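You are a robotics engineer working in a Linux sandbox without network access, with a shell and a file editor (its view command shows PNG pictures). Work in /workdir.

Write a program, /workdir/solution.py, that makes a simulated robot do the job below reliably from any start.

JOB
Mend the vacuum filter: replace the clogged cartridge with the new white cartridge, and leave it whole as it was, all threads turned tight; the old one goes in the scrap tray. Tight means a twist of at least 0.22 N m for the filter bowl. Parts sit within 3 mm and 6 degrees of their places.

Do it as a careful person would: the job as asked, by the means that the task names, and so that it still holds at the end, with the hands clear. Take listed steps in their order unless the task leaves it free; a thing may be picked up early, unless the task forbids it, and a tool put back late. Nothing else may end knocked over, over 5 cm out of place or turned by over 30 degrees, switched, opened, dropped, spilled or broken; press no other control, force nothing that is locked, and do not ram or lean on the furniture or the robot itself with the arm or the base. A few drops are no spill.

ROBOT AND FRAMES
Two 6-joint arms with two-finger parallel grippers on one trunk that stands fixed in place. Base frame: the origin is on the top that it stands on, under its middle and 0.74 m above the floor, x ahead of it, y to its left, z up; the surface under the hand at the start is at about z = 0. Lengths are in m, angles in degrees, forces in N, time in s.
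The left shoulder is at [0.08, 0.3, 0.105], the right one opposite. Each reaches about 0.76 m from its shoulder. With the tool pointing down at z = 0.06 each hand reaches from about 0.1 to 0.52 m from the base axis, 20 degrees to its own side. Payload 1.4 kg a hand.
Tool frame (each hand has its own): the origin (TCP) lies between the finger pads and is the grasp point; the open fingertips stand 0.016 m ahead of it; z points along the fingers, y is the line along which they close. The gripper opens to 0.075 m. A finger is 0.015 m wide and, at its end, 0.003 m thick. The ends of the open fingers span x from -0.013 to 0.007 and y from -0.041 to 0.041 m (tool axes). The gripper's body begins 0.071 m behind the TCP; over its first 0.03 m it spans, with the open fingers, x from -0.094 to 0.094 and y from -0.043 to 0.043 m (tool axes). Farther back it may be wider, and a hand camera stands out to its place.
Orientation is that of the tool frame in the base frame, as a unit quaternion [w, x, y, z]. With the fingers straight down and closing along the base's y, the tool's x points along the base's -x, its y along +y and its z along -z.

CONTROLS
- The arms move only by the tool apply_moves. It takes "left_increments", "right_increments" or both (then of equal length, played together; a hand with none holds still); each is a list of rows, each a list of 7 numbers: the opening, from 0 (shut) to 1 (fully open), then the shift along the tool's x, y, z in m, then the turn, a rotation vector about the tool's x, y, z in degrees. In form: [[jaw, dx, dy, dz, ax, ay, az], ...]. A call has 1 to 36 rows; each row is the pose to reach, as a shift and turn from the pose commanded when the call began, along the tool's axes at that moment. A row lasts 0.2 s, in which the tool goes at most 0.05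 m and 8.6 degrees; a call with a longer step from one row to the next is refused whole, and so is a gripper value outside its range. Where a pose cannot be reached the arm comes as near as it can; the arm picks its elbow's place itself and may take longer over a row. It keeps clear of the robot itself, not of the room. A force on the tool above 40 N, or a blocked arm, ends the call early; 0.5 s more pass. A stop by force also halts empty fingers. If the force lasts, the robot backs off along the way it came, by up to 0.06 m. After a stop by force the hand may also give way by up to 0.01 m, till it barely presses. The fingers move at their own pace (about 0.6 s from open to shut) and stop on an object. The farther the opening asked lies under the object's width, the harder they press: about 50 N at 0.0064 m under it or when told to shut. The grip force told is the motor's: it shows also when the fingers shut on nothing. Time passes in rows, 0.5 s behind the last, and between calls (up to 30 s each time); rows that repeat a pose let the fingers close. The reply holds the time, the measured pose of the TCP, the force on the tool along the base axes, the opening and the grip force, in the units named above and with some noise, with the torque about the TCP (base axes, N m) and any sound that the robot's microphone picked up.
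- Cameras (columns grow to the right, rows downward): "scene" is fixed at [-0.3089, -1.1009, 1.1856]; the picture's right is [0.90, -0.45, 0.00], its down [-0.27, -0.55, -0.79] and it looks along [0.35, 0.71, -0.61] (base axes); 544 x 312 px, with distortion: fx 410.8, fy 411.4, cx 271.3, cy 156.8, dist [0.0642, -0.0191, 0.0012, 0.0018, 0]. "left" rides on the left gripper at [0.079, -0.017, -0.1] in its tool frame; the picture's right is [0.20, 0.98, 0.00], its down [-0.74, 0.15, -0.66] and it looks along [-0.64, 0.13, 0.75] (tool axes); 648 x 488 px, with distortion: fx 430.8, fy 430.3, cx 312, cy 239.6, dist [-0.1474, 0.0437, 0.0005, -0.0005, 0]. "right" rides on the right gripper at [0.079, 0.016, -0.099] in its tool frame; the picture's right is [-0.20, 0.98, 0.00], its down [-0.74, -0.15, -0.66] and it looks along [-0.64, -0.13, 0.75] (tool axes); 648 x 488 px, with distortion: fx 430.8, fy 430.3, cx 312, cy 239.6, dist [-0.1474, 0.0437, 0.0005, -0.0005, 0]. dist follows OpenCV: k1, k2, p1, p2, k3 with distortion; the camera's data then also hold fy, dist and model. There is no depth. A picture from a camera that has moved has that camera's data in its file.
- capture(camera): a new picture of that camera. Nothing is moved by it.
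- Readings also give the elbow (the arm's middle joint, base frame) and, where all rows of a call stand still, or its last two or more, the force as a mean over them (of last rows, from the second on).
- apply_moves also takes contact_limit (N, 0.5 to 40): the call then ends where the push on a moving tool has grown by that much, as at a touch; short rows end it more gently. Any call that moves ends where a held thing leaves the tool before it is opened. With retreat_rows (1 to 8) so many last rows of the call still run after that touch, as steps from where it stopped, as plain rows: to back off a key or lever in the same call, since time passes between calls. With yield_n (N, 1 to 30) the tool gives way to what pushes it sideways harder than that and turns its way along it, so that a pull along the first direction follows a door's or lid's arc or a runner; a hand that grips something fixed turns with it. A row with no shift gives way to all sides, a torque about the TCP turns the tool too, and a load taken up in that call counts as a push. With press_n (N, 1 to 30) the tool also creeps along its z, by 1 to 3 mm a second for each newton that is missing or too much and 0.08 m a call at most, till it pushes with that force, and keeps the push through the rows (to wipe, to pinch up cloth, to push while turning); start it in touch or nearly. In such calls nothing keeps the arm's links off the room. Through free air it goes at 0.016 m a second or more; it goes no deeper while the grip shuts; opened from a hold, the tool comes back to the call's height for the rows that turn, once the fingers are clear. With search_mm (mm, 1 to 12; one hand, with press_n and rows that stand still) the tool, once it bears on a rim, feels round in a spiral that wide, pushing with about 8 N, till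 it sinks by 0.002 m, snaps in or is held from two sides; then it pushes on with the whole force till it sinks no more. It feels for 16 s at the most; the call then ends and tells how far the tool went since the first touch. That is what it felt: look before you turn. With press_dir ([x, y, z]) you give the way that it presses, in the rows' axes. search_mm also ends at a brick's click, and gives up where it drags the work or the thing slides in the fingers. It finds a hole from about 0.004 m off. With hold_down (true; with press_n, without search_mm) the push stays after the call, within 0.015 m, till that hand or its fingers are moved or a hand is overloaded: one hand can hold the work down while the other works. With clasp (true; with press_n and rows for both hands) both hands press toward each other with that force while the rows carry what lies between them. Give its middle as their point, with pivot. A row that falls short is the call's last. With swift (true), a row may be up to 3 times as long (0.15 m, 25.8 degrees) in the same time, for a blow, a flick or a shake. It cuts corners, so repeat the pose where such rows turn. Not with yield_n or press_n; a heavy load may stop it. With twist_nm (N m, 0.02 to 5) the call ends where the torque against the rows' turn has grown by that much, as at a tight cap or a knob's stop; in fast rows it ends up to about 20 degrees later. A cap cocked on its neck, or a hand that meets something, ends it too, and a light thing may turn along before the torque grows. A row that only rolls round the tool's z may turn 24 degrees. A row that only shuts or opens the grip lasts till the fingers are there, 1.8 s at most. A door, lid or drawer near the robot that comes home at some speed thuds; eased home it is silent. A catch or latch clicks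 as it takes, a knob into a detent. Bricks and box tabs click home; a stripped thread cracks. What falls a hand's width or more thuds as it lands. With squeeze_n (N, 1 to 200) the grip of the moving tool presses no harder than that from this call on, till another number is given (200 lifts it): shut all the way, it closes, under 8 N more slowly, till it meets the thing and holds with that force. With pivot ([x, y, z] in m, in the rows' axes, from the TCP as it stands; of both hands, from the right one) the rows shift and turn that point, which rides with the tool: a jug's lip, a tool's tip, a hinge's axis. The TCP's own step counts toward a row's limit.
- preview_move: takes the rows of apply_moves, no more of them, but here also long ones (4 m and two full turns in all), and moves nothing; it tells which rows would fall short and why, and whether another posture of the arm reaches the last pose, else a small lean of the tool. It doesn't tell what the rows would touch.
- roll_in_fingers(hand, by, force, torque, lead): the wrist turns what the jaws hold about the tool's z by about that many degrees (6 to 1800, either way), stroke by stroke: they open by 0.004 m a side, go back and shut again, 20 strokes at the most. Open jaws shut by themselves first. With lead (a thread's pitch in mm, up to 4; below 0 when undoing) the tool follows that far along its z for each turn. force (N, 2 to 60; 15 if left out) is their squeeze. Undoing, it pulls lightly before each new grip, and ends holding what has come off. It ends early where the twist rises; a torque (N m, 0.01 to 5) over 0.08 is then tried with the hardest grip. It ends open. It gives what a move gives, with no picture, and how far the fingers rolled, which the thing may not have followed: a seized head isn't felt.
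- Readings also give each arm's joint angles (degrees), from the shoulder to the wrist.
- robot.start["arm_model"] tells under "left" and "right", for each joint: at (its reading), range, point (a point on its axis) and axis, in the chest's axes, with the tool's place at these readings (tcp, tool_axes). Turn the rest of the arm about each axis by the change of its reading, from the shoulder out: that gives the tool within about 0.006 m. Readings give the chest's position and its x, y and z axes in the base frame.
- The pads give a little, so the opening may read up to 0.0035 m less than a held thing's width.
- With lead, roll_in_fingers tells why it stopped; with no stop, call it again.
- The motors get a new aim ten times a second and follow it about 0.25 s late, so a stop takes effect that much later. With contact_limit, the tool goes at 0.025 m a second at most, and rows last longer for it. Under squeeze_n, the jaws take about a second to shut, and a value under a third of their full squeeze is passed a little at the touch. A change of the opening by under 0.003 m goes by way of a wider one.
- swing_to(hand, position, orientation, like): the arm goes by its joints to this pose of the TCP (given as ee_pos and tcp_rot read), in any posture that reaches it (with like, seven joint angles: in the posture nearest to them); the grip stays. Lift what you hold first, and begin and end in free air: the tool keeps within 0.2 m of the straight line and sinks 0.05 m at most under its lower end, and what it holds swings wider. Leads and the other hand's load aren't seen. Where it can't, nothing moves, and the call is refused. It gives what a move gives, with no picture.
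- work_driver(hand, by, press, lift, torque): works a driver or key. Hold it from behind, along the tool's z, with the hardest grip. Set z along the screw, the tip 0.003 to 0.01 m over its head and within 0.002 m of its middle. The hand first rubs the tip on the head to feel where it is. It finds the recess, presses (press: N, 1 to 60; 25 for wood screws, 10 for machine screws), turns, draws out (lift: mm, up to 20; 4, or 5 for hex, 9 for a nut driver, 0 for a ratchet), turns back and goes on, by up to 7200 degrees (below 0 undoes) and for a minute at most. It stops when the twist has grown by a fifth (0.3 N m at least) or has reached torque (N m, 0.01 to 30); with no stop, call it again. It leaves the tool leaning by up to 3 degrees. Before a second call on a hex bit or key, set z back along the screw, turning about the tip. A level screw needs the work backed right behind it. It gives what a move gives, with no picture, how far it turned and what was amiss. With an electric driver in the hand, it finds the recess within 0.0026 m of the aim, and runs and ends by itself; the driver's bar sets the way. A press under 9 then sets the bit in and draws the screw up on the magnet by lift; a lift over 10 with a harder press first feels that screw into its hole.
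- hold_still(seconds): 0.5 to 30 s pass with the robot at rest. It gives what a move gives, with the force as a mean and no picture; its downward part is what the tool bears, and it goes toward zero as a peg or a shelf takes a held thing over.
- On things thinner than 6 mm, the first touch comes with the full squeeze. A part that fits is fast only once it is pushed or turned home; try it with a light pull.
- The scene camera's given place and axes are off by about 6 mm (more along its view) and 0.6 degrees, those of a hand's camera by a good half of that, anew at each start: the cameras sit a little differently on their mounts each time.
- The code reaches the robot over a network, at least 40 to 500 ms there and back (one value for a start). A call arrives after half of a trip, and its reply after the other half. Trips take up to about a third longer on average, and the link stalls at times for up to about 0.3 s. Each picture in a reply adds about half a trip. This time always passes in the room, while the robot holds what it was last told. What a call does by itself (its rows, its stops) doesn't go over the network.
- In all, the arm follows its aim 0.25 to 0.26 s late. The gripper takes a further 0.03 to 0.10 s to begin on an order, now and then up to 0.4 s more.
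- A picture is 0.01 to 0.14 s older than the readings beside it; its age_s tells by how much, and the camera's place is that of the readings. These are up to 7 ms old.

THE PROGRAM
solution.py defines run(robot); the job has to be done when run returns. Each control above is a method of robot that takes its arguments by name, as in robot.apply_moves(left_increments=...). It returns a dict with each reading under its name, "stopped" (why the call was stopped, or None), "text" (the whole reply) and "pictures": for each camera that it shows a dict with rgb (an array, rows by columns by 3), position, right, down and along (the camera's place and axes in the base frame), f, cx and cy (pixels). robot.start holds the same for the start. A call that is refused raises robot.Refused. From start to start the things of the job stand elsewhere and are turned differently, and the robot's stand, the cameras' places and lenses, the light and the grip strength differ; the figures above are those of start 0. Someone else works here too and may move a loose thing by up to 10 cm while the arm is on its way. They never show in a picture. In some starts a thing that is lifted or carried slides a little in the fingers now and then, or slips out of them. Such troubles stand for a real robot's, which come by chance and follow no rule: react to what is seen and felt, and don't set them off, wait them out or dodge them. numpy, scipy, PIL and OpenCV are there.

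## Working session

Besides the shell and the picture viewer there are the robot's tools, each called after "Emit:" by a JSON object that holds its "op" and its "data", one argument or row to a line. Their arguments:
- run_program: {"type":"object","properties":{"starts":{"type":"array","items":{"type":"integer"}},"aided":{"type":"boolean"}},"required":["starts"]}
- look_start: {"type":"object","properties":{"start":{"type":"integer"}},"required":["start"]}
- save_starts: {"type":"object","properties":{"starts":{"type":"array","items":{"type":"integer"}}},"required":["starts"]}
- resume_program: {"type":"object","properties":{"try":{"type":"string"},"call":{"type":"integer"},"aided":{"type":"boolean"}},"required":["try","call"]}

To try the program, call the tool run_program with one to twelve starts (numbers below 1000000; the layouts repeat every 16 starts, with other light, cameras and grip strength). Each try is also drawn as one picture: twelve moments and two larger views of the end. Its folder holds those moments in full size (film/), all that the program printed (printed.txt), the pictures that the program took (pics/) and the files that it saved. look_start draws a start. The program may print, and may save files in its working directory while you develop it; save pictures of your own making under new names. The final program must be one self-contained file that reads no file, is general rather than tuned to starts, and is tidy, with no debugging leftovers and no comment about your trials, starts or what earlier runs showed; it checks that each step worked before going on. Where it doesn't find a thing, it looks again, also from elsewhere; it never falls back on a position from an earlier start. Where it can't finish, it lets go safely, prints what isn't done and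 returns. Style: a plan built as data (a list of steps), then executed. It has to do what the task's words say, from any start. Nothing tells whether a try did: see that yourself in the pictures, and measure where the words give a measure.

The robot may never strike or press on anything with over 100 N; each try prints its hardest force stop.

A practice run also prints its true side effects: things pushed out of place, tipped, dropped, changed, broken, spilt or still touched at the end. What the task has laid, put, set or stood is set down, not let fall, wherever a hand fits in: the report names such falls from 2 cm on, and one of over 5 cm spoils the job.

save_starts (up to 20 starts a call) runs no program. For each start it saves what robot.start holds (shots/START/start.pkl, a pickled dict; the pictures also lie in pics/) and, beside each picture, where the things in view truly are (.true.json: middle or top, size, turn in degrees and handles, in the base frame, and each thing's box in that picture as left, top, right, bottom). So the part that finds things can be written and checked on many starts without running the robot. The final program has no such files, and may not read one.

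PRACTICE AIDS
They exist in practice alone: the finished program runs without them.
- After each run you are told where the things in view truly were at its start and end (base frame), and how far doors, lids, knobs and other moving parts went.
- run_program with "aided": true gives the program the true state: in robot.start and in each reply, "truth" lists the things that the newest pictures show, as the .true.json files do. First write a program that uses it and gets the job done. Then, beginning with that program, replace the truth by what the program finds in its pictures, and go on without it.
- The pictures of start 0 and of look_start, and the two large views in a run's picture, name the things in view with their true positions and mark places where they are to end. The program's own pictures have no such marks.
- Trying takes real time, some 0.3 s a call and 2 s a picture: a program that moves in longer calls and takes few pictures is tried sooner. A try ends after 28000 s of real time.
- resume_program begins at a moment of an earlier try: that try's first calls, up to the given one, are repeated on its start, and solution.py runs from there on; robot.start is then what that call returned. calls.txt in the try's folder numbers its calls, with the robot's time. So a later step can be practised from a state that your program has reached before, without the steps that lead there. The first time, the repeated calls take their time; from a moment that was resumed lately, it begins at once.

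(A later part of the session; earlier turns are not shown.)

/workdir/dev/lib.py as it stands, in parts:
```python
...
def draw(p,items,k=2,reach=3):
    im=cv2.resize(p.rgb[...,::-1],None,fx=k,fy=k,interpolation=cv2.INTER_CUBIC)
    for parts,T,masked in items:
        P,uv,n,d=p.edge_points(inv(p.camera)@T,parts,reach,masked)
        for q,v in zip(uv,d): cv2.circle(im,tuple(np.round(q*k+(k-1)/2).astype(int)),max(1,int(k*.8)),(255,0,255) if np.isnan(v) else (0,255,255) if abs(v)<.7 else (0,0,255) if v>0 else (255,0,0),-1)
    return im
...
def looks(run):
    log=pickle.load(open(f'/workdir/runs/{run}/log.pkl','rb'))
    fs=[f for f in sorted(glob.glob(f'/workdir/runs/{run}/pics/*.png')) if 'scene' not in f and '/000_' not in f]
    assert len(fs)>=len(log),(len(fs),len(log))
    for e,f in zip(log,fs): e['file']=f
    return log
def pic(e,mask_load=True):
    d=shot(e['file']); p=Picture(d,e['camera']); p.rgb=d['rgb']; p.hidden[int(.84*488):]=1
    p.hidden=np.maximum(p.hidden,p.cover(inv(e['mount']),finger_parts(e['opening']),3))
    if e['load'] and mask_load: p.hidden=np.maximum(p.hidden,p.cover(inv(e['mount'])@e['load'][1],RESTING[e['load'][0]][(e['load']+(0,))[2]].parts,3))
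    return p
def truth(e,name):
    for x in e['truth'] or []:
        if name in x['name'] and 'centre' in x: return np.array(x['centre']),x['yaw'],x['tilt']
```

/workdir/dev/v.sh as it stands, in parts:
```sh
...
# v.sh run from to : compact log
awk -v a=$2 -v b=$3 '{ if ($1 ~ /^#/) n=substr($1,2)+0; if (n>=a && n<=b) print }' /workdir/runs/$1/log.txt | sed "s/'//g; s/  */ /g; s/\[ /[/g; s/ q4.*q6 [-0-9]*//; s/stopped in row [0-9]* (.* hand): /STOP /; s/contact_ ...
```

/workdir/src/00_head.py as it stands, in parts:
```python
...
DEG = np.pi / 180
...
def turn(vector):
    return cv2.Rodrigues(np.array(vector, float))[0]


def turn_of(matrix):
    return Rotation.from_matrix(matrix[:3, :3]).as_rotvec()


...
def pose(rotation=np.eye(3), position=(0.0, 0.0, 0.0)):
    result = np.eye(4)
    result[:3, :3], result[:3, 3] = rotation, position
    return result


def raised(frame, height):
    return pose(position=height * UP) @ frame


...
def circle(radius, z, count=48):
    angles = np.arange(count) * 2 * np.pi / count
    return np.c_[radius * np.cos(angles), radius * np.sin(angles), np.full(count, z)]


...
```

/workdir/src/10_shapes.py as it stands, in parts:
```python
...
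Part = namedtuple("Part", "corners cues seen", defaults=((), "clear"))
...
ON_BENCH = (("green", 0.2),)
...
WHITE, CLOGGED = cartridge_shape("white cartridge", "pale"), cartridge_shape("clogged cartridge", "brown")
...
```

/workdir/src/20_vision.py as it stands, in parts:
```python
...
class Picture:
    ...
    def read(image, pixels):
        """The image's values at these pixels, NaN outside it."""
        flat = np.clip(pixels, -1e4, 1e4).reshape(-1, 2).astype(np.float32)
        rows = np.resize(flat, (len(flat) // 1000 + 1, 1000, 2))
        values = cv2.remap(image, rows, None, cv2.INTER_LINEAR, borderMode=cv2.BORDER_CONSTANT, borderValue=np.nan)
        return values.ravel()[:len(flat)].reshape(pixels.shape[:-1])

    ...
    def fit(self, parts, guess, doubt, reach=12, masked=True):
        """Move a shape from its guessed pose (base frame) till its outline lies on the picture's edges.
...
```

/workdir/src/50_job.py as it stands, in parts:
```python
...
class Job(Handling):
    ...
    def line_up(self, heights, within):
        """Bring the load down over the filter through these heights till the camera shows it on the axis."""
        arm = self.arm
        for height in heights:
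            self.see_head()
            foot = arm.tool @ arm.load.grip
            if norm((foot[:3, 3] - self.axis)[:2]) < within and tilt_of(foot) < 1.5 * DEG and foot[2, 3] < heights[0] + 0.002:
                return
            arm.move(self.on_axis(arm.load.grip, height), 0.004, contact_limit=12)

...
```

Emit:
{"op": "run_program", "data": {
  "starts": [26,24,25,27,22,23],
  "aided": true
}}

```text
start 26: the program ran to its end; ended at 491 s after 232 calls; force stops 0; side effects: none; picture: runs/013_start26/film.png
truly, at the start (base frame, m): white cartridge middle [0.344, -0.152, 0.024], turned -100.0 degrees; filter bowl middle [0.32, 0.1, 0.074], turned -90.0 degrees; clogged cartridge middle [0.32, 0.1, 0.076], turned -90.0 degrees; scrap tray top [0.289, 0.266, 0.004], turned -77.0 degrees; scrap tray middle [0.289, 0.266, 0.018], turned -77.0 degrees; red cap middle [0.31, 0.395, 0.008], turned -180.0 degrees; blue plug middle [0.37, 0.454, 0.008], turned -90.0 degrees; leaflet middle [0.522, 0.066, 0.133], turned -96.0 degrees; blue plug middle [0.37, 0.542, 0.008], turned -90.0 degrees; blue lead middle [0.254, 0.498, 0.003]; black plug middle [0.37, 0.59, 0.008], turned -90.0 degrees; black lead middle [0.254, 0.634, 0.003]; black plug middle [0.37, 0.678, 0.008], turned -90.0 degrees
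truly, at the end (base frame, m): white cartridge middle [0.32, 0.1, 0.076], turned -83.0 degrees; filter bowl middle [0.32, 0.1, 0.074], turned -135.0 degrees; clogged cartridge middle [0.288, 0.265, 0.028], turned -61.0 degrees; scrap tray top [0.289, 0.266, 0.004], turned -77.0 degrees; scrap tray middle [0.289, 0.266, 0.018], turned -77.0 degrees; leaflet middle [0.522, 0.066, 0.133], turned -96.0 degrees; red cap middle [0.31, 0.395, 0.008], turned -180.0 degrees; blue plug middle [0.37, 0.454, 0.008], turned -90.0 degrees; blue lead middle [0.254, 0.498, 0.003]
['The filter is mended.']

start 24: the program ran to its end; ended at 588 s after 331 calls; force stops 0; side effects: none; picture: runs/013_start24/film.png
truly, at the start (base frame, m): white cartridge middle [0.327, 0.093, 0.024], turned 43.0 degrees; filter bowl middle [0.32, 0.2, 0.074], turned -90.0 degrees; clogged cartridge middle [0.32, 0.2, 0.076], turned -90.0 degrees; scrap tray top [0.252, 0.375, 0.004], turned -115.0 degrees; leaflet middle [0.536, 0.225, 0.133], turned -89.0 degrees; scrap tray middle [0.252, 0.375, 0.018], turned -115.0 degrees; red cap middle [0.31, 0.495, 0.008], turned -180.0 degrees; suction cup pack middle [0.18, -0.16, 0.018], turned -80.0 degrees; blue plug middle [0.37, 0.554, 0.008], turned -90.0 degrees; blue lead middle [0.254, 0.598, 0.003]; blue plug middle [0.37, 0.642, 0.008], turned -90.0 degrees
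truly, at the end (base frame, m): white cartridge middle [0.32, 0.2, 0.076], turned 65.0 degrees; filter bowl middle [0.32, 0.2, 0.074], turned -125.0 degrees; clogged cartridge middle [0.252, 0.376, 0.028], turned -48.0 degrees; scrap tray top [0.252, 0.375, 0.004], turned -115.0 degrees; scrap tray middle [0.252, 0.375, 0.018], turned -115.0 degrees; leaflet middle [0.536, 0.225, 0.133], turned -89.0 degrees; suction cup pack middle [0.18, -0.16, 0.018], turned -80.0 degrees; red cap middle [0.31, 0.495, 0.008], turned -180.0 degrees; blue plug middle [0.37, 0.554, 0.008], turned -90.0 degrees; blue lead middle [0.254, 0.598, 0.003]
['fit the white cartridge: the white cartridge does not go on', 'The filter is mended.']

start 25: the program ran to its end; ended at 379 s after 202 calls; force stops 0; side effects: none; picture: runs/013_start25/film.png
truly, at the start (base frame, m): white cartridge middle [0.374, 0.172, 0.024], turned 102.0 degrees; filter bowl middle [0.27, 0.15, 0.074], turned -90.0 degrees; clogged cartridge middle [0.27, 0.15, 0.076], turned -90.0 degrees; scrap tray top [0.235, 0.338, 0.004], turned -88.0 degrees; scrap tray middle [0.235, 0.338, 0.018], turned -88.0 degrees; leaflet middle [0.519, 0.118, 0.133], turned -92.0 degrees; red cap middle [0.26, 0.445, 0.008], turned -180.0 degrees; blue plug middle [0.32, 0.504, 0.008], turned -90.0 degrees; blue plug middle [0.32, 0.592, 0.008], turned -90.0 degrees; blue lead middle [0.204, 0.548, 0.003]
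truly, at the end (base frame, m): white cartridge middle [0.27, 0.15, 0.076], turned 69.0 degrees; filter bowl middle [0.27, 0.15, 0.074], turned -138.0 degrees; clogged cartridge middle [0.234, 0.337, 0.028], turned -40.0 degrees; scrap tray top [0.235, 0.338, 0.004], turned -88.0 degrees; scrap tray middle [0.235, 0.338, 0.018], turned -88.0 degrees; leaflet middle [0.519, 0.118, 0.133], turned -92.0 degrees; red cap middle [0.26, 0.445, 0.008], turned -180.0 degrees; blue plug middle [0.32, 0.504, 0.008], turned -90.0 degrees; blue lead middle [0.204, 0.548, 0.003]
['The filter is mended.']

start 27: the program ran to its end; ended at 541 s after 259 calls; force stops 0; side effects: none; picture: runs/013_start27/film.png
truly, at the start (base frame, m): white cartridge middle [0.303, -0.183, 0.024], turned -167.0 degrees; filter bowl middle [0.32, 0.1, 0.074], turned -90.0 degrees; clogged cartridge middle [0.32, 0.1, 0.076], turned -90.0 degrees; scrap tray top [0.374, 0.28, 0.004], turned -108.0 degrees; scrap tray middle [0.374, 0.28, 0.018], turned -108.0 degrees; red cap middle [0.31, 0.395, 0.008], turned -180.0 degrees; blue plug middle [0.37, 0.454, 0.008], turned -90.0 degrees; leaflet middle [0.599, 0.168, 0.133], turned -94.0 degrees; suction cup pack middle [0.18, -0.26, 0.018], turned -80.0 degrees; blue plug middle [0.37, 0.542, 0.008], turned -90.0 degrees; blue lead middle [0.254, 0.498, 0.003]; black plug middle [0.37, 0.59, 0.008], turned -90.0 degrees; black lead middle [0.254, 0.634, 0.003]
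truly, at the end (base frame, m): white cartridge middle [0.32, 0.1, 0.076], turned -145.0 degrees; filter bowl middle [0.32, 0.1, 0.074], turned -135.0 degrees; clogged cartridge middle [0.374, 0.281, 0.028], turned -55.0 degrees; scrap tray top [0.374, 0.28, 0.004], turned -108.0 degrees; scrap tray middle [0.374, 0.28, 0.018], turned -108.0 degrees; leaflet middle [0.599, 0.168, 0.133], turned -94.0 degrees; blue plug middle [0.37, 0.454, 0.008], turned -90.0 degrees; blue lead middle [0.254, 0.498, 0.003]; blue plug middle [0.37, 0.542, 0.008], turned -90.0 degrees
['The filter is mended.']

start 22: the program ran to its end; ended at 423 s after 211 calls; force stops 0; side effects: none; picture: runs/013_start22/film.png
truly, at the start (base frame, m): white cartridge middle [0.426, 0.01, 0.024], turned 121.0 degrees; filter bowl middle [0.32, 0.2, 0.074], turned -90.0 degrees; clogged cartridge middle [0.32, 0.2, 0.076], turned -90.0 degrees; scrap tray top [0.266, 0.339, 0.004], turned -100.0 degrees; scrap tray middle [0.266, 0.339, 0.018], turned -100.0 degrees; leaflet middle [0.593, 0.27, 0.133], turned -92.0 degrees; red cap middle [0.31, 0.495, 0.008], turned -180.0 degrees; blue plug middle [0.37, 0.554, 0.008], turned -90.0 degrees; blue lead middle [0.254, 0.598, 0.003]
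truly, at the end (base frame, m): white cartridge middle [0.32, 0.2, 0.076], turned 79.0 degrees; filter bowl middle [0.32, 0.2, 0.074], turned 166.0 degrees; clogged cartridge middle [0.266, 0.339, 0.028], turned -62.0 degrees; scrap tray top [0.266, 0.339, 0.004], turned -100.0 degrees; scrap tray middle [0.266, 0.339, 0.018], turned -100.0 degrees; leaflet middle [0.593, 0.27, 0.133], turned -92.0 degrees; red cap middle [0.31, 0.495, 0.008], turned -180.0 degrees; blue plug middle [0.37, 0.554, 0.008], turned -90.0 degrees; blue lead middle [0.254, 0.598, 0.003]
['The filter is mended.']

start 23: the program ran to its end; ended at 395 s after 215 calls; force stops 0; side effects: none; picture: runs/013_start23/film.png
truly, at the start (base frame, m): white cartridge middle [0.131, -0.069, 0.024], turned 1.0 degrees; filter bowl middle [0.32, 0.1, 0.074], turned -90.0 degrees; clogged cartridge middle [0.32, 0.1, 0.076], turned -90.0 degrees; scrap tray top [0.258, 0.231, 0.004], turned -116.0 degrees; red cap middle [0.31, 0.395, 0.008], turned -180.0 degrees; scrap tray middle [0.258, 0.231, 0.018], turned -116.0 degrees; blue plug middle [0.37, 0.454, 0.008], turned -90.0 degrees; suction cup pack middle [0.18, -0.26, 0.018], turned -80.0 degrees; leaflet middle [0.601, 0.132, 0.133], turned -93.0 degrees; blue plug middle [0.37, 0.542, 0.008], turned -90.0 degrees; blue lead middle [0.254, 0.498, 0.003]; black lead middle [0.254, 0.634, 0.003]
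truly, at the end (base frame, m): white cartridge middle [0.32, 0.1, 0.076], turned 39.0 degrees; filter bowl middle [0.32, 0.1, 0.074], turned -138.0 degrees; clogged cartridge middle [0.258, 0.231, 0.028], turned -72.0 degrees; scrap tray top [0.258, 0.231, 0.004], turned -116.0 degrees; scrap tray middle [0.258, 0.231, 0.018], turned -116.0 degrees; suction cup pack middle [0.18, -0.26, 0.018], turned -80.0 degrees; leaflet middle [0.601, 0.132, 0.133], turned -93.0 degrees; red cap middle [0.31, 0.395, 0.008], turned -180.0 degrees; blue plug middle [0.37, 0.454, 0.008], turned -90.0 degrees; blue lead middle [0.254, 0.498, 0.003]
['The filter is mended.']
```

```bash
cd /workdir; awk '/STEP fit/{f=1} /STEP set/{f=0} f' runs/013_start24/log.txt | sed "s/'//g; s/  */ /g; s/\[ /[/g; s/ q4.*q6 [-0-9]*//; s/stopped in row.*/STOP/; s/ (b,.*//; s/Tz [-0-9.]*//; s/contact_limit/cl/; s/ slant.*last fit//; s/-0\. /0 /g; s/\. / /g" | cut -c1-130 | sed -n '22,92p'
```

```text
 #110 l t229 2r j0.00 [0.4 1.2 32.5] [0.1 -0.1 -0.1] p [323.1 198.9 122.7] F [2.8, -1.8, 1.9]  w34.2 
 load white [1.6 0.1 30.4] [0 0 -0.2] fit 0.62 111 foot [318.5 197.5 92.3]
 #111 look l tool [320 196.7 122.7] (w, ([320, 199, 117], 89.0, 0))
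 level -> [318.4 199 0 ] yaw -3.4 1.00 257
 #112 l t232 5r j0.00 [0.7 1.6 13.9] [0 0 0.2] {cl: 12} p [322.7 201.3 110.1] F [0.5, 0.3, -0.5]  w34.2 
 load white [1.5 0.1 30.5] [0 0 -0.2] fit 0.57 102 foot [317.8 199.8 80.4]
 #113 look l tool [319.2 199.1 110.8] (w, ([319, 201, 104], 89.0, 0))
 level -> [318.2 198.7 0 ] yaw -3.4 0.99 275
 #114 l t233 1r j0.00 [-0.7 -0.9 3.2] [-0.1 0 0.4] {cl: 12} p [322.9 200.1 106.9] F [-1.6, 1.0, -1.2]  w34.2 
 load white [-1.2 0.1 31.9] [0.2 -1.8 -0.2] fit 0.55 95 foot [320.7 197.6 75.4]
 #115 look l tool [319.5 198 107.3] (w, ([320, 201, 101], 88.0, 0))
 level -> [317.8 197.9 0 ] yaw -3.6 0.98 278
 #116 l t235 1r j0.00 [1.8 -1 -0.4] [-0.3 1.9 0 ] {cl: 12} p [321 200.4 106.7] F [-1.6, 1.6, -1.5]  w34.2 
 load white [-1.6 0.1 32.1] [0.2 -2 -0.2] fit 0.55 96 foot [318.7 198.3 75.5]
 #117 look l tool [317.9 198.6 107.6] (w, ([319, 201, 101], 88.0, 1))
 level -> [317.3 198 0 ] yaw -3.6 0.98 295
 #118 l t236 1r j0.00 [0.8 -1 0.4] [-0.3 0.6 0 ] {cl: 12} p [320.4 199.9 106.4] F [-2.5, 1.2, -1.0]  w34.2 
 #119 l t238 9r j0.00 [-0.8 -0.2 28.6] [0 -0.3 -0.2] {cl: 9} p [319.4 200 102.7] F [-3.0, 1.3, -0.4]  w34.2 STOP
 #120 l t240 8r j0.00 [-1.5 0.1 24.9] [-0.1 -0.1 -0.1] {cl: 9} p [319 199.8 102.3] F [-2.3, 0.7, 0.5]  w34.2 STOP
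 #121 l t241 8r j0.00 [-1.8 0.2 24.5] [0.4 -0.1 -0.2] {cl: 9} p [318.6 200.2 102.6] F [-2.4, 1.8, -0.5]  w34.2 STOP
 load white [-1.4 0.1 32 ] [0.2 -1.9 -0.2] fit 0.53 93 foot [316 198.1 71.2]
 #122 look l tool [315.6 197.9 103.2] (w, ([316, 201, 97], 88.0, 2))
 level -> [317.5 197.7 0 ] yaw -3.6 0.98 308
 #123 l t243 5r j0.00 [-1 0.4 -12.7] [0.4 0 0 ] p [321.3 199.3 114.5] F [-2.5, 1.0, -0.8]  w34.2 
 load white [-1.4 0.1 32 ] [0.2 -1.9 -0.2] fit 0.55 96 foot [318.6 197 83.1]
 #124 look l tool [318.2 196.9 115.1] (w, ([319, 199, 108], 88.0, 2))
 level -> [317.8 198.6 0 ] yaw -3.4 0.99 288
 #125 l t245 2r j0.00 [1.2 1.2 4.1] [0 0 -0.3] {cl: 12} p [320.1 200.9 110.4] F [3.5, -2.1, 0.9]  w34.2 
 load white [-1.6 0.1 32.1] [0.2 -2 -0.2] fit 0.55 95 foot [317.2 199 78.9]
 #126 look l tool [316.8 198.9 111 ] (w, ([317, 201, 104], 88.0, 2))
 level -> [317.9 198.9 0 ] yaw -3.3 0.99 299
 #127 l t248 10r j0.00 [-2.1 0.5 32.7] [0.1 -0.2 0 ] {cl: 9} p [320.4 200.7 102.3] F [-2.7, 0.9, -0.1]  w34.2 STOP
 #128 l t249 8r j0.00 [-1.1 0.2 24.5] [0 -0.1 0.1] {cl: 9} p [320 200.9 102.2] F [-2.1, 1.1, -1.0]  w34.2 STOP
 #129 l t250 8r j0.00 [-1.6 0.1 24.4] [0.1 -0.2 -0.1] {cl: 9} p [319.8 200.7 102.3] F [-3.1, 1.5, 0.3]  w34.2 STOP
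 load white [-1.6 0.1 32.1] [0.2 -2 -0.2] fit 0.54 93 foot [316.9 198.8 70.8]
 #130 look l tool [316.5 198.8 103 ] (w, ([317, 201, 97], 88.0, 2))
 level -> [317.7 198.4 0 ] yaw -3.4 0.99 307
 #131 l t253 5r j0.00 [-0.3 -0.1 -13 ] [0 -0.1 0.1] p [321.6 200.2 114.5] F [-2.4, 1.0, -1.8]  w34.2 
 load white [-1.4 0.1 31.9] [0.2 -1.9 -0.2] fit 0.54 93 foot [318.9 198.2 83.2]
 #132 look l tool [318.5 198.1 115.2] (w, ([319, 200, 108], 88.0, 2))
 level -> [317.7 198.7 0 ] yaw -3.4 0.99 287
 #133 l t255 2r j0.00 [1.1 0.1 4.2] [0 0 0.1] {cl: 12} p [320.1 201.6 110.5] F [3.8, -1.2, 1.8]  w34.2 
 load white [-1.4 0.1 32 ] [0.2 -1.9 -0.2] fit 0.55 96 foot [317.2 199.2 78.9]
 #134 look l tool [317 199.1 110.9] (w, ([317, 201, 104], 89.0, 2))
 level -> [318 198.5 0 ] yaw -3.3 0.98 301
 #135 l t257 1r j0.00 [-0.9 -0.4 1.9] [0 -0.4 0.2] {cl: 12} p [320.8 200.8 107.7] F [2.7, -0.7, 1.4]  w34.2 
 load white [-1.5 0.1 32.1] [0.2 -1.9 -0.2] fit 0.54 94 foot [317.9 198.7 76.3]
 #136 look l tool [317.4 198.7 108.4] (w, ([318, 201, 102], 88.0, 2))
 level -> [317.7 198.5 0 ] yaw -3.4 0.99 291
 #137 l t259 9r j0.00 [-1.1 0 30 ] [-0.1 0.1 -0.1] {cl: 9} p [320.2 200.9 102.4] F [-2.7, 0.5, -1.4]  w34.2 STOP
 #138 l t260 8r j0.00 [-1.2 -0.5 24.6] [0 0.2 -0.1] {cl: 9} p [319.7 200.6 102.2] F [-3.7, 0.4, 0.1]  w34.2 STOP
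 #139 l t262 8r j0.00 [-1.6 0 24.4] [0 0.2 -0.1] {cl: 9} p [319.7 201.3 102.1] F [-3.4, 1.1, -1.5]  w34.2 STOP
 load white [-1.4 0.1 32 ] [0.2 -2 -0.2] fit 0.54 94 foot [317 199 70.9]
 #140 look l tool [316.6 199 102.9] (w, ([317, 201, 96], 88.0, 2))
 level -> [318 198.2 0 ] yaw -3.4 0.99 308
 #141 l t264 5r j0.00 [-0.8 -0.5 -13.1] [-0.2 0.1 0 ] p [321.9 199.6 113.9] F [-1.6, 0.3, -0.6]  w34.2 
 load white [-1.5 0.1 32 ] [0.2 -2 -0.2] fit 0.55 95 foot [319.4 197.6 82.5]
 #142 look l tool [318.8 197.7 114.5] (w, ([320, 200, 108], 88.0, 2))
 level -> [317.5 198.3 0 ] yaw -3.5 0.99 283
 #143 l t266 1r j0.00 [1.8 -0.1 3.5] [-0.1 0.3 -0.1] {cl: 12} p [320 199.9 111.5] F [2.1, -0.5, 0.6]  w34.2 
 load white [-1.3 0.1 31.9] [0.2 -1.9 -0.2] fit 0.55 96 foot [316.8 197.8 80.3]
 #144 look l tool [316.6 197.7 112.2] (w, ([318, 201, 106], 88.0, 2))
 level -> [317.3 197.7 0 ] yaw -3.6 0.99 299
 #145 l t269 10r j0.00 [-1.9 0.3 34.2] [0 -0.3 0 ] {cl: 9} p [319.2 200 102.6] F [-2.6, 0.8, -1.7]  w34.2 STOP
 #146 l t270 8r j0.00 [-2.1 -0.2 24.9] [0.1 -0.2 -0.1] {cl: 9} p [318.9 200.2 102.6] F [-3.6, 1.7, -0.9]  w34.2 STOP
 #147 l t271 8r j0.00 [-2.4 -0.3 24.9] [0.1 -0.2 -0.1] {cl: 9} p [318.9 200.9 102.3] F [-2.1, 1.5, 0.0]  w34.2 STOP
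 load white [-1.3 0.1 31.9] [0.2 -1.9 -0.2] fit 0.54 93 foot [315.8 198.8 71 ]
 #148 look l tool [315.6 198.6 102.9] (w, ([316, 201, 97], 88.0, 2))
 level -> [317.6 198 0 ] yaw -3.5 0.99 315
 #149 l t274 5r j0.00 [-1.3 -0.2 -12.9] [0 -0.2 0 ] p [322.2 198.8 114.5] F [-2.1, 1.1, -1.5]  w34.2 
 load white [-1.3 0.1 31.9] [0.2 -1.9 -0.2] fit 0.54 94 foot [319.4 196.8 83.4]
```

```bash
cd /workdir; for r in runs/013_*; do echo $r $(awk '/STEP screw/{f=1} f' $r/log.txt | grep -E " 2r j0.00|twist_nm" | sed -E 's/.*twist_nm.*Tz ([-0-9.]+).*stopped.*/STOP\1/; s/.*twist_nm.*Tz ([-0-9.]+).*/s\1/; s/.*Tz ([-0-9.]+).*/\1/' | tr '\n' ' '); echo "   " $(grep -E "match_on_filter \('[a-z ]*', '" $r/log.txt | sed "s/.*filter //; s/'//g" | tr '\n' ' '); grep centre_wrist $r/log.txt; done
```

```text
runs/013_start22 s0.02 s0.05 s0.05 s0.04 s0.09 s0.12 STOP-0.08 0.19 0.34 0.4 0.38 0.4 0.39 0.41 0.36 0.59 0.68
    (bowl, 0.71 133 z40.0) (clogg, 0.75 87 z52.2) (white, 0.73 85 z52.2) (bowl, 0.67 130 z46.1) (bowl, 0.71 132 z40.3)
     centre_wrist (array([ 1.5, -0.6,  0. ]), array([317.9, 199.6,   0. ]))
runs/013_start23 s0.05 s0.07 s0.09 s0.06 s0.05 s0.07 STOP-0.19 0.11 0.31 0.42 0.42 0.42 0.43 0.52 0.71
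    (bowl, 0.64 110 z40.5) (clogg, 0.65 73 z51.8) (white, 0.63 69 z51.9) (bowl, 0.55 103 z45.8) (bowl, 0.65 116 z40.1)
     centre_wrist (array([ 2.6, -2. ,  0. ]), array([316.6,  92.9,   0. ]))
runs/013_start24 s0.03 s0.06 s0.08 s0.08 s0.09 s0.11 STOP-0.13 0.21 0.31 0.38 0.42 0.44 0.4 0.41 0.4 0.53 0.58 0.59 0.6 0.59 0.45 0.58 0.78
    (bowl, 0.63 117 z40.7) (clogg, 0.79 89 z52.5) (white, 0.76 84 z52.1) (bowl, 0.51 97 z46.4) (bowl, 0.66 122 z40.7)
     centre_wrist (array([ 2.2, -2.7,  0. ]), array([318.2, 198.1,   0. ]))
runs/013_start25 s0.11 s0.11 s0.08 s0.09 s0.07 s0.06 STOP-0.08 0.21 0.39 0.36 0.38 0.39 0.41 0.47 0.4 0.58 0.65
    (bowl, 0.72 138 z40.2) (clogg, 0.81 94 z51.9) (white, 0.77 88 z51.7) (bowl, 0.63 125 z46.1) (bowl, 0.67 126 z40.3)
     centre_wrist (array([-1.7,  0.9,  0. ]), array([273.5, 155.4,   0. ]))
runs/013_start26 s0.09 s0.09 s0.08 s0.08 s0.06 s0.02 STOP-0.25 0.18 0.36 0.41 0.44 0.46 0.36 0.43 0.4 0.69
    (bowl, 0.60 112 z40.2) (clogg, 0.78 88 z51.9) (white, 0.77 86 z52.1) (bowl, 0.53 100 z46.4) (bowl, 0.57 105 z40.1)
     centre_wrist (array([ 1.2, -0.4,  0. ]), array([319.9, 102.9,   0. ]))
runs/013_start27 s0.07 s0.04 s0.09 s0.04 s0.11 s0.06 STOP-0.16 0.14 0.31 0.28 0.41 0.41 0.42 0.42 0.4 0.34 0.75
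    (bowl, 0.66 124 z40.1) (clogg, 0.71 82 z51.6) (white, 0.68 78 z51.4) (bowl, 0.55 106 z45.9) (bowl, 0.63 119 z39.9)
     centre_wrist (array([ 0.9, -2.7,  0. ]), array([319.7,  95.2,  -0. ]))
```

```bash
cd /workdir; cat > dev/t9.py <<'EOF'
exec(open('dev/lib.py').read())
L={e['n']:e for e in looks('013_start24')}
ims=[]
for n,g in ((108,None),(115,L[113]['load'][1]),(115,None)):
    e=L[n if n in L else min(L,key=lambda k:abs(k-n))]; p=pic(e); G=e['load'][1] if g is None else g
    im=draw(p,[(WHITE.parts,e['tool']@G,False)],4); ims.append(im[480:1330,930:1560])
cv2.imwrite('/tmp/m.png',np.hstack(ims))
EOF
python dev/t9.py
```

```text
(no output)
```

View /tmp/m.png

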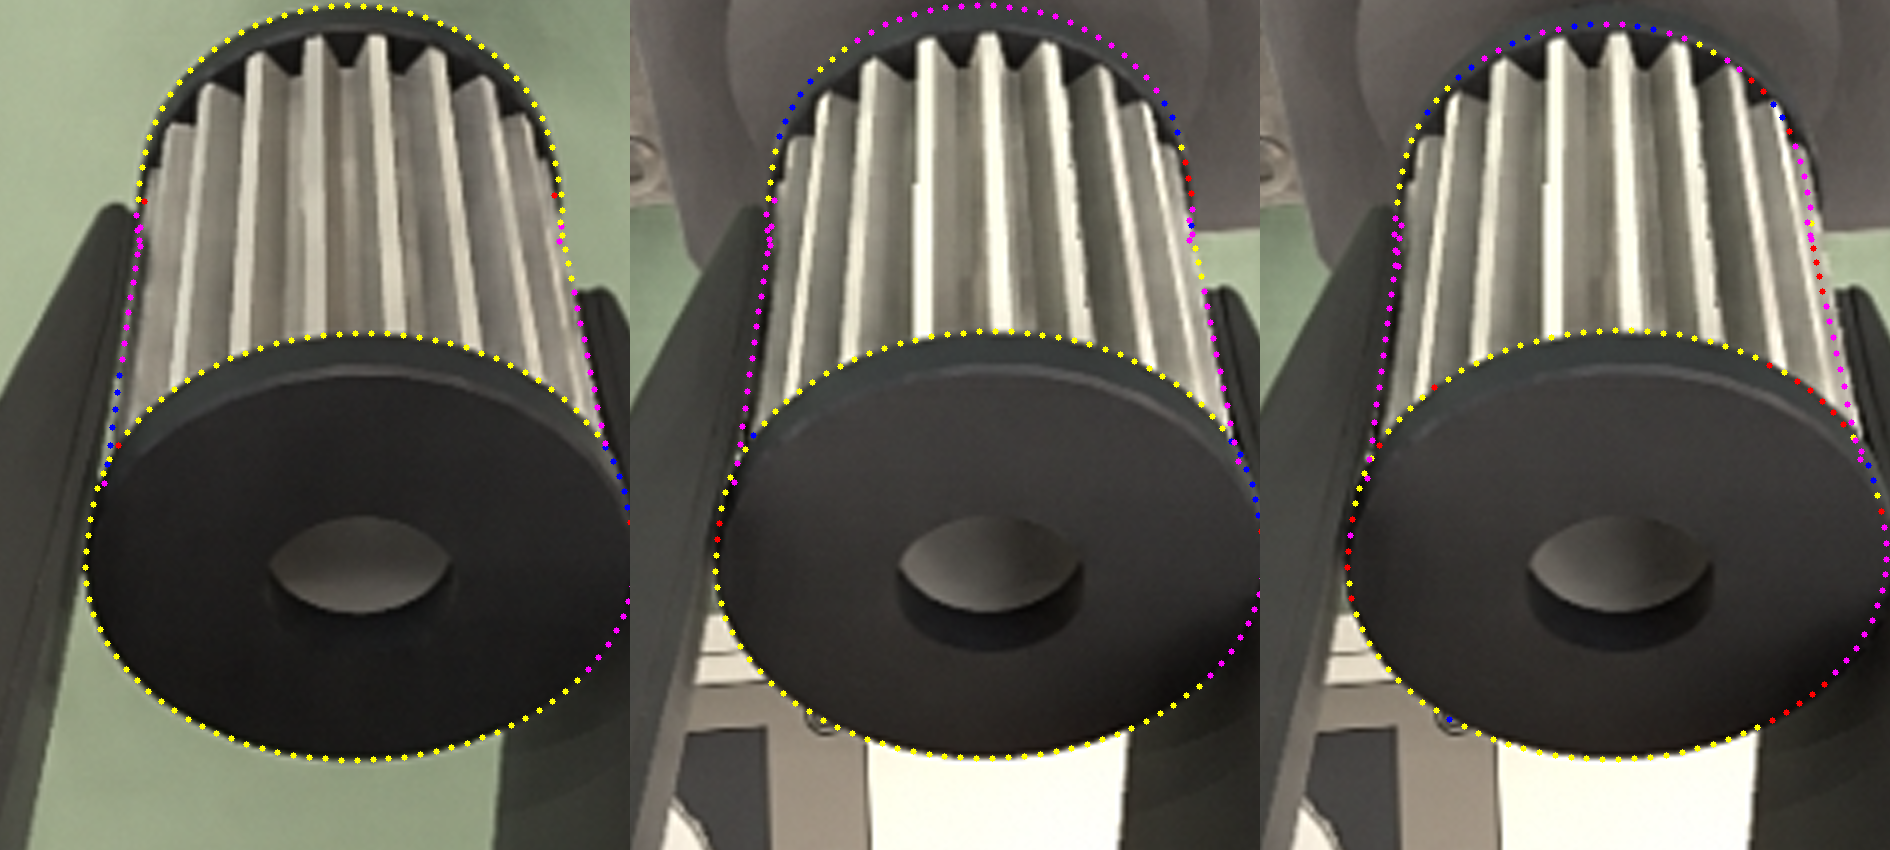

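```bash
cd /workdir; cat > dev/t10.py <<'EOF'
exec(open('dev/lib.py').read())
rng=np.random.default_rng(0)
P=WHITE.parts
foot=P[0]._replace(cues=ON_BENCH+(("light",.4),))
V={'A':P,'B':[foot,P[1],P[2]]}
for z in (.0035,.0045,.0055): V['C%.1f'%(z*1000)]=V['B']+[Part(circle(.0172,z),(("filled",-.3),),'near')]
res={k:[] for k in V}
for run in sorted(glob.glob('runs/013*'))+['runs/012_start4']:
    L=[e for e in looks(run[5:]) if e['load'] and 'white' in e['load'][0] and e['side']=='left']
    axis=truth(L[0],'white'); ref=None; n=0
    for e in L:
        p=pic(e); p.maps['filled']=cv2.morphologyEx(p.maps['light'],cv2.MORPH_CLOSE,cv2.getStructuringElement(cv2.MORPH_ELLIPSE,(25,25)))
        if 'found' not in e:
            ref=e['load'][1]; n=0; continue
        n+=1
        if n>5: continue
        for k,parts in V.items():
            G=e['tool']@ref@pose(turn([0,rng.normal()*1.5*DEG,0]),[rng.normal()*.001,0,rng.normal()*.002])
            m=max((p.fit(parts,raised(G,-s),[0.004, 0.0007, 0.004, 1 * DEG, 4 * DEG, 1e-4],12,False) for s in (0,.005)),key=merit_of)
            D=inv(ref)@inv(e['tool'])@m.pose; res[k].append([int(run.split('start')[1]),*(D[:3,3]*1000),turn_of(D)[1]/DEG,m.share])
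for k,r in res.items():
    r=np.array(r); print(k,'median',np.median(r[:,1:],0),'x:',' '.join('%.1f'%v for v in r[:,1]))
print(r[:,0])
EOF
python dev/t10.py
```

```text
A median [ 0.1  0.  -0.2 -0.1  0.6] x: -0.1 0.1 3.2 -0.0 -0.1 -0.1 -0.0 -0.2 -0.0 0.0 2.8 2.5 2.6 0.0 2.9 3.0 2.7 2.9 -0.1 0.0 -0.2 -0.0 0.0 -0.1 0.2 0.6 0.4 0.1 -0.1 0.3 0.4 0.5 0.2
B median [ 0.2  0.  -0.2 -0.1  0.5] x: -0.1 0.2 0.3 0.1 -0.3 -0.1 -0.3 -0.1 0.2 0.5 0.3 0.1 -0.4 0.2 0.2 0.2 0.6 0.7 0.1 0.5 0.7 0.2 0.4 0.2 0.1 0.4 0.1 0.1 0.2 0.2 0.7 0.6 0.3
C3.5 median [ 1.3  0.2 -0.8 -0.8  0.5] x: 1.2 1.2 1.3 1.7 0.9 1.0 1.1 1.5 1.3 1.4 1.4 1.5 1.6 1.1 1.3 1.4 1.6 1.6 1.0 1.2 1.5 1.0 1.2 1.5 0.8 0.8 0.8 0.8 1.3 1.5 1.6 1.4 1.9
C4.5 median [ 0.7  0.1 -0.4 -0.4  0.5] x: 0.6 0.6 0.6 1.1 0.3 0.3 0.4 0.6 0.6 0.8 0.7 0.8 0.8 0.6 0.7 0.8 0.8 1.0 0.5 0.6 0.7 0.5 0.7 0.9 0.6 0.6 0.6 0.6 0.8 0.9 0.9 0.9 1.1
C5.5 median [ 0.   0.  -0.   0.   0.5] x: 0.0 -0.1 -0.1 0.1 -0.2 -0.3 -0.2 -0.1 0.1 0.1 0.0 0.0 0.0 0.1 0.1 0.2 0.1 0.3 -0.1 -0.1 -0.2 0.0 -0.0 0.1 -0.0 -0.0 -0.1 -0.1 -0.0 0.2 0.2 0.1 0.3
[22. 22. 22. 22. 23. 23. 23. 23. 24. 24. 24. 24. 24. 24. 24. 24. 24. 24. 25. 25. 25. 26. 26. 26. 27. 27. 27. 27. 27.  4.  4.  4.  4.]
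```

```bash
cd /workdir && ls && wc -l src/*.py && cat build.sh && cat src/00_head.py src/10_shapes.py
```

```text
__pycache__
build.sh
dev
pics
runs
shots
solution.py
src
start0
   90 src/00_head.py
  121 src/10_shapes.py
  191 src/20_vision.py
  240 src/25_arm.py
  108 src/30_lookout.py
  140 src/40_handling.py
  268 src/50_job.py
 1158 total
#!/bin/bash
cd /workdir
cat src/*.py > solution.py
for f in "$@"; do cat dev/$f.py >> solution.py; done
python -m py_compile solution.py && wc -l solution.py
"""Mend the vacuum filter: bowl off, clogged cartridge into the scrap tray, white cartridge on, bowl back and tight.

Lengths are in metres and angles in radians unless a name says otherwise. A pose is a 4 x 4 matrix. The arm's
readings are some degrees and millimetres off, so every grasp and every fit is guided by the hand's camera, in whose
pictures the outlines of the parts are matched to models of their shape.
"""
from collections import namedtuple
from itertools import product

import cv2
import numpy as np
from numpy.linalg import inv, norm
from scipy.spatial import ConvexHull
from scipy.spatial.transform import Rotation

DEG = np.pi / 180
UP = np.array([0.0, 0.0, 1.0])
DOWN = np.diag([-1.0, 1.0, -1.0])


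class Trouble(Exception):
    """A step did not work out; it may be tried again."""


# ------------------------------------------------------------------------------------------------------- geometry

def turn(vector):
    return cv2.Rodrigues(np.array(vector, float))[0]


def turn_of(matrix):
    return Rotation.from_matrix(matrix[:3, :3]).as_rotvec()


def nearest_rotation(matrix):
    left, _, right = np.linalg.svd(matrix)
    return left @ right


def pose(rotation=np.eye(3), position=(0.0, 0.0, 0.0)):
    result = np.eye(4)
    result[:3, :3], result[:3, 3] = rotation, position
    return result


def raised(frame, height):
    return pose(position=height * UP) @ frame


def spun(angle):
    return pose(turn(angle * UP))


def carried(frame, points):
    return np.asarray(points) @ frame[:3, :3].T + frame[:3, 3]


def unit(vector):
    return vector / max(norm(vector), 1e-12)


def swing(source, target):
    """The shortest turn, as a vector, that takes one direction into another."""
    axis = np.cross(source, target)
    return unit(axis) * np.arctan2(norm(axis), np.dot(source, target))


def tilt_of(frame):
    return norm(swing(frame[:3, 2], UP))


def circle(radius, z, count=48):
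    angles = np.arange(count) * 2 * np.pi / count
    return np.c_[radius * np.cos(angles), radius * np.sin(angles), np.full(count, z)]


def cylinder(radius, low, high, count=48):
    return np.vstack([circle(radius, low, count), circle(radius, high, count)])


def tube(start, end, radius):
    along = np.subtract(end, start)
    return cylinder(radius, 0, norm(along), 20) @ turn(swing(UP, unit(along + 1e-9))).T + start


def rounded(half_x, half_y, corner):
    """A box's corners, each replaced by the given points."""
    return np.vstack([corner + [i * half_x, j * half_y, 0] for i in (-1, 1) for j in (-1, 1)])


# --------------------------------------------------------------------------------------------------------- shapes

# A part is convex. Its outline is sought by cues: (colour channel, the step in it from inside to outside).
# `seen` tells where: "clear" of the shape's other parts, "all" round, or on the "near" or "far" side of a disc.
Part = namedtuple("Part", "corners cues seen", defaults=((), "clear"))
# A shape is a thing in one of the ways that it can rest. Probes are points that show a certain colour class wherever
# it is seen from; `yaws` are the turns at which it looks different; `body` is the thing's upright frame within it.
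Shape = namedtuple("Shape", "name parts probes radius height yaws body", defaults=([0], np.eye(4)))
Placed = namedtuple("Placed", "shape pose")

ON_BENCH = (("green", 0.2),)
DARK = (("light", 0.05),)

SEAT_Z = 0.052
SPIGOT_Z = 0.072
BOWL_Z = 0.040
TRAY_FLOOR_Z = 0.004
PITCH = 0.002


def head_shape():
    """The filter's head: plate, block, boss and the two hoses, which run along its x."""
    dome = np.vstack([circle(0.0045 * np.cos(a), 0.036 + 0.0045 * np.sin(a), 16) for a in np.linspace(0, 1.5, 5)])
    parts = [Part(rounded(0.0418, 0.0548, np.array([[0, 0, 0.0045]])), ON_BENCH),
             Part(rounded(0.0287, 0.0314, np.vstack([dome, circle(0.0045, 0.005, 16)])), ON_BENCH),
             Part(cylinder(0.024, BOWL_Z, SEAT_Z)), Part(cylinder(0.007, SEAT_Z, SPIGOT_Z, 12))]
    hose, sine, cosine = [], np.sin(np.linspace(0, np.pi / 2, 4)), np.cos(np.linspace(0, np.pi / 2, 4))
    for side in (-1, 1):
        path = np.vstack([[0, 0.049, 0.0226],
                          np.c_[0.0102 * (1 - cosine), 0.0617 + 0.0102 * sine, np.full(4, 0.0226)],
                          np.c_[0.0603 + 0.0102 * sine, np.full(4, 0.0719), 0.0124 + 0.0102 * cosine],
                          [0.0705, 0.0719, 0.005]]) * [1, side, 1]
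        parts += [Part(tube(a, b, 0.00363), (("blue", -0.2),)) for a, b in zip(path, path[1:])]
        parts += [Part(tube([0, side * 0.036, 0.0226], [0, side * 0.05, 0.0226], 0.009)),
                  Part(cylinder(0.008, 0, 0.005, 12) + [0.0705, side * 0.0719, 0])]
        hose += list(np.linspace(path[3], path[6], 7))
    block = np.vstack([rounded(0.025, 0.028, np.array([[0, 0, 0.012], [0, 0, 0.035]])), circle(0.015, 0.02, 6)])
    probes = [("blue", np.array(hose)), ("grey", block), ("bench", circle(0.092, 0.0, 14))]
    return Shape("filter", parts, probes, 0.1, SPIGOT_Z, range(0, 360, 12))


def cartridge_shape(name, colour):
    radius, height = 0.018, 0.048
    parts = [Part(cylinder(0.0178, 0.0004, 0.0054), DARK),
             Part(cylinder(0.0178, 0.0446, 0.0478), DARK + (("red", 0.08),) * (colour == "brown"), "all"),
             Part(cylinder(0.0172, 0.0054, 0.0446), ON_BENCH)]
    around = np.vstack([circle(0.026, z, 10) for z in (0.0, height)])
    body = np.vstack([circle(0.01, z, 4) for z in (0.008, 0.016, 0.024)])
    return Shape(name, parts, [("dark", circle(0.012, height, 8)), (colour, body), ("bench", around)], radius, height)


def bowl_shape():
    radius, height, ring = 0.027, 0.068, 0.0153
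    glass = np.vstack([cylinder(0.0263, ring, height - 0.001), circle(0.0256, height)])
    parts = [Part(cylinder(0.0276, 0.0019, ring), DARK, "all"),
             Part(circle(0.0263, 0.0169), (("light", -0.06),), "near"),
             Part(circle(0.024, 0.0014), (("light", -0.06),), "far"),
             Part(glass, (("green", 0.1), ("light", -0.04)))]
    around = np.vstack([circle(0.038, z, 10) for z in (0.0, height)])
    probes = [("dark", circle(0.026, 0.007, 12)), ("haze", circle(0.015, height, 8)), ("bench", around)]
    return Shape("bowl", parts, probes, radius, height)


def tray_shape():
    corner = np.vstack([circle(0.0082, z, 24) for z in (0.003, 0.0342)])
    floor = np.vstack([rounded(w, w, np.array([[0, 0, 0.02]])) for w in (0.015, 0.035, 0.047)])
    return Shape("scrap tray", [Part(rounded(0.0465, 0.0465, corner), (("red", -0.15),))],
                 [("red", floor), ("bench", circle(0.088, 0.018, 12))], 0.075, 0.035, range(0, 90, 15))


def finger_parts(opening):
    """The two fingers in the tool frame."""
    tip = np.array([[0.007, 0, 0.0151], [0.007, 0.002, 0.0151], [-0.0063, 0, 0.0151], [-0.0063, 0.002, 0.0151]])
    knee = np.array([[0.007, 0, -0.0127], [0.007, 0.0069, -0.0127], [-0.0274, 0, -0.0127]])
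    root = np.array([[0.007, 0, -0.05], [0.007, 0.0225, -0.05], [-0.0434, 0, -0.05]])
    base = root * [1, 1.3, 1] - 0.03 * UP
    return [Part((np.vstack(corners) + [0, opening / 2, 0]) * [1, side, 1], cues) for side in (-1, 1)
            for corners, cues in (((tip, knee), DARK), ((knee, root), DARK), ((root, base), ()))]


def hand_points(opening):
    """Points all over the fingers, the front of the gripper's body and the camera, in the tool frame."""
    fingers = [np.linspace(part.corners[:, None], part.corners[None], 5).reshape(-1, 3) for part in finger_parts(opening)]
    x, y = np.meshgrid(np.linspace(-0.094, 0.094, 13), np.linspace(-0.08, 0.08, 11))
    body = np.c_[x.ravel(), y.ravel(), np.full(x.size, -0.071)]
    return np.unique(np.vstack([*fingers, body, circle(0.025, -0.09, 8) + [0.08, 0, 0]]).round(4), axis=0)


def gap_to(placed, points):
    """How near the points come to a thing; below zero where they are inside it."""
    local = carried(inv(placed.pose), points)
    walls = [ConvexHull(np.vstack([part.corners, part.corners - 0.001 * UP])).equations for part in placed.shape.parts]
    return min((local @ wall[:, :3].T + wall[:, 3]).max(axis=1).min() for wall in walls)


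def toppled(shape, body, height, yaws, probes):
    parts = [part._replace(corners=carried(body, part.corners)) for part in shape.parts if part.seen in ("clear", "all")]
    return Shape(shape.name, parts, probes, shape.radius, height, yaws, body)


def lying(shape, colour):
    """A round thing on its side, its top toward x."""
    half, radius = shape.height / 2, shape.radius
    body = pose(turn([0, 90 * DEG, 0]), [-half, 0, radius])
    middle = np.array([[x, y, 1.6 * radius] for x in (-0.4 * half, 0, 0.4 * half) for y in (-radius / 2, 0, radius / 2)])
    around = np.array([[x, y, radius] for x in (-half, 0, half) for y in (-radius - 0.012, radius + 0.012)])
    end = carried(body, circle(0.8 * radius, 0.002, 10))
    return toppled(shape, body, 2 * radius, range(0, 360, 15), [(colour, middle), ("bench", around), ("dark", end)])


def upended(shape):
    body = pose(DOWN, shape.height * UP)
    return toppled(shape, body, shape.height, [0], [(colour, carried(body, probes)) for colour, probes in shape.probes])


HEAD, BOWL, TRAY = head_shape(), bowl_shape(), tray_shape()
WHITE, CLOGGED = cartridge_shape("white cartridge", "pale"), cartridge_shape("clogged cartridge", "brown")
# The ways in which each thing can rest; each is a quarter turn farther from upright than the one before it.
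RESTING = {HEAD.name: [HEAD], TRAY.name: [TRAY], BOWL.name: [BOWL, lying(BOWL, "haze"), upended(BOWL)],
           WHITE.name: [WHITE, lying(WHITE, "pale")], CLOGGED.name: [CLOGGED, lying(CLOGGED, "brown")]}
```

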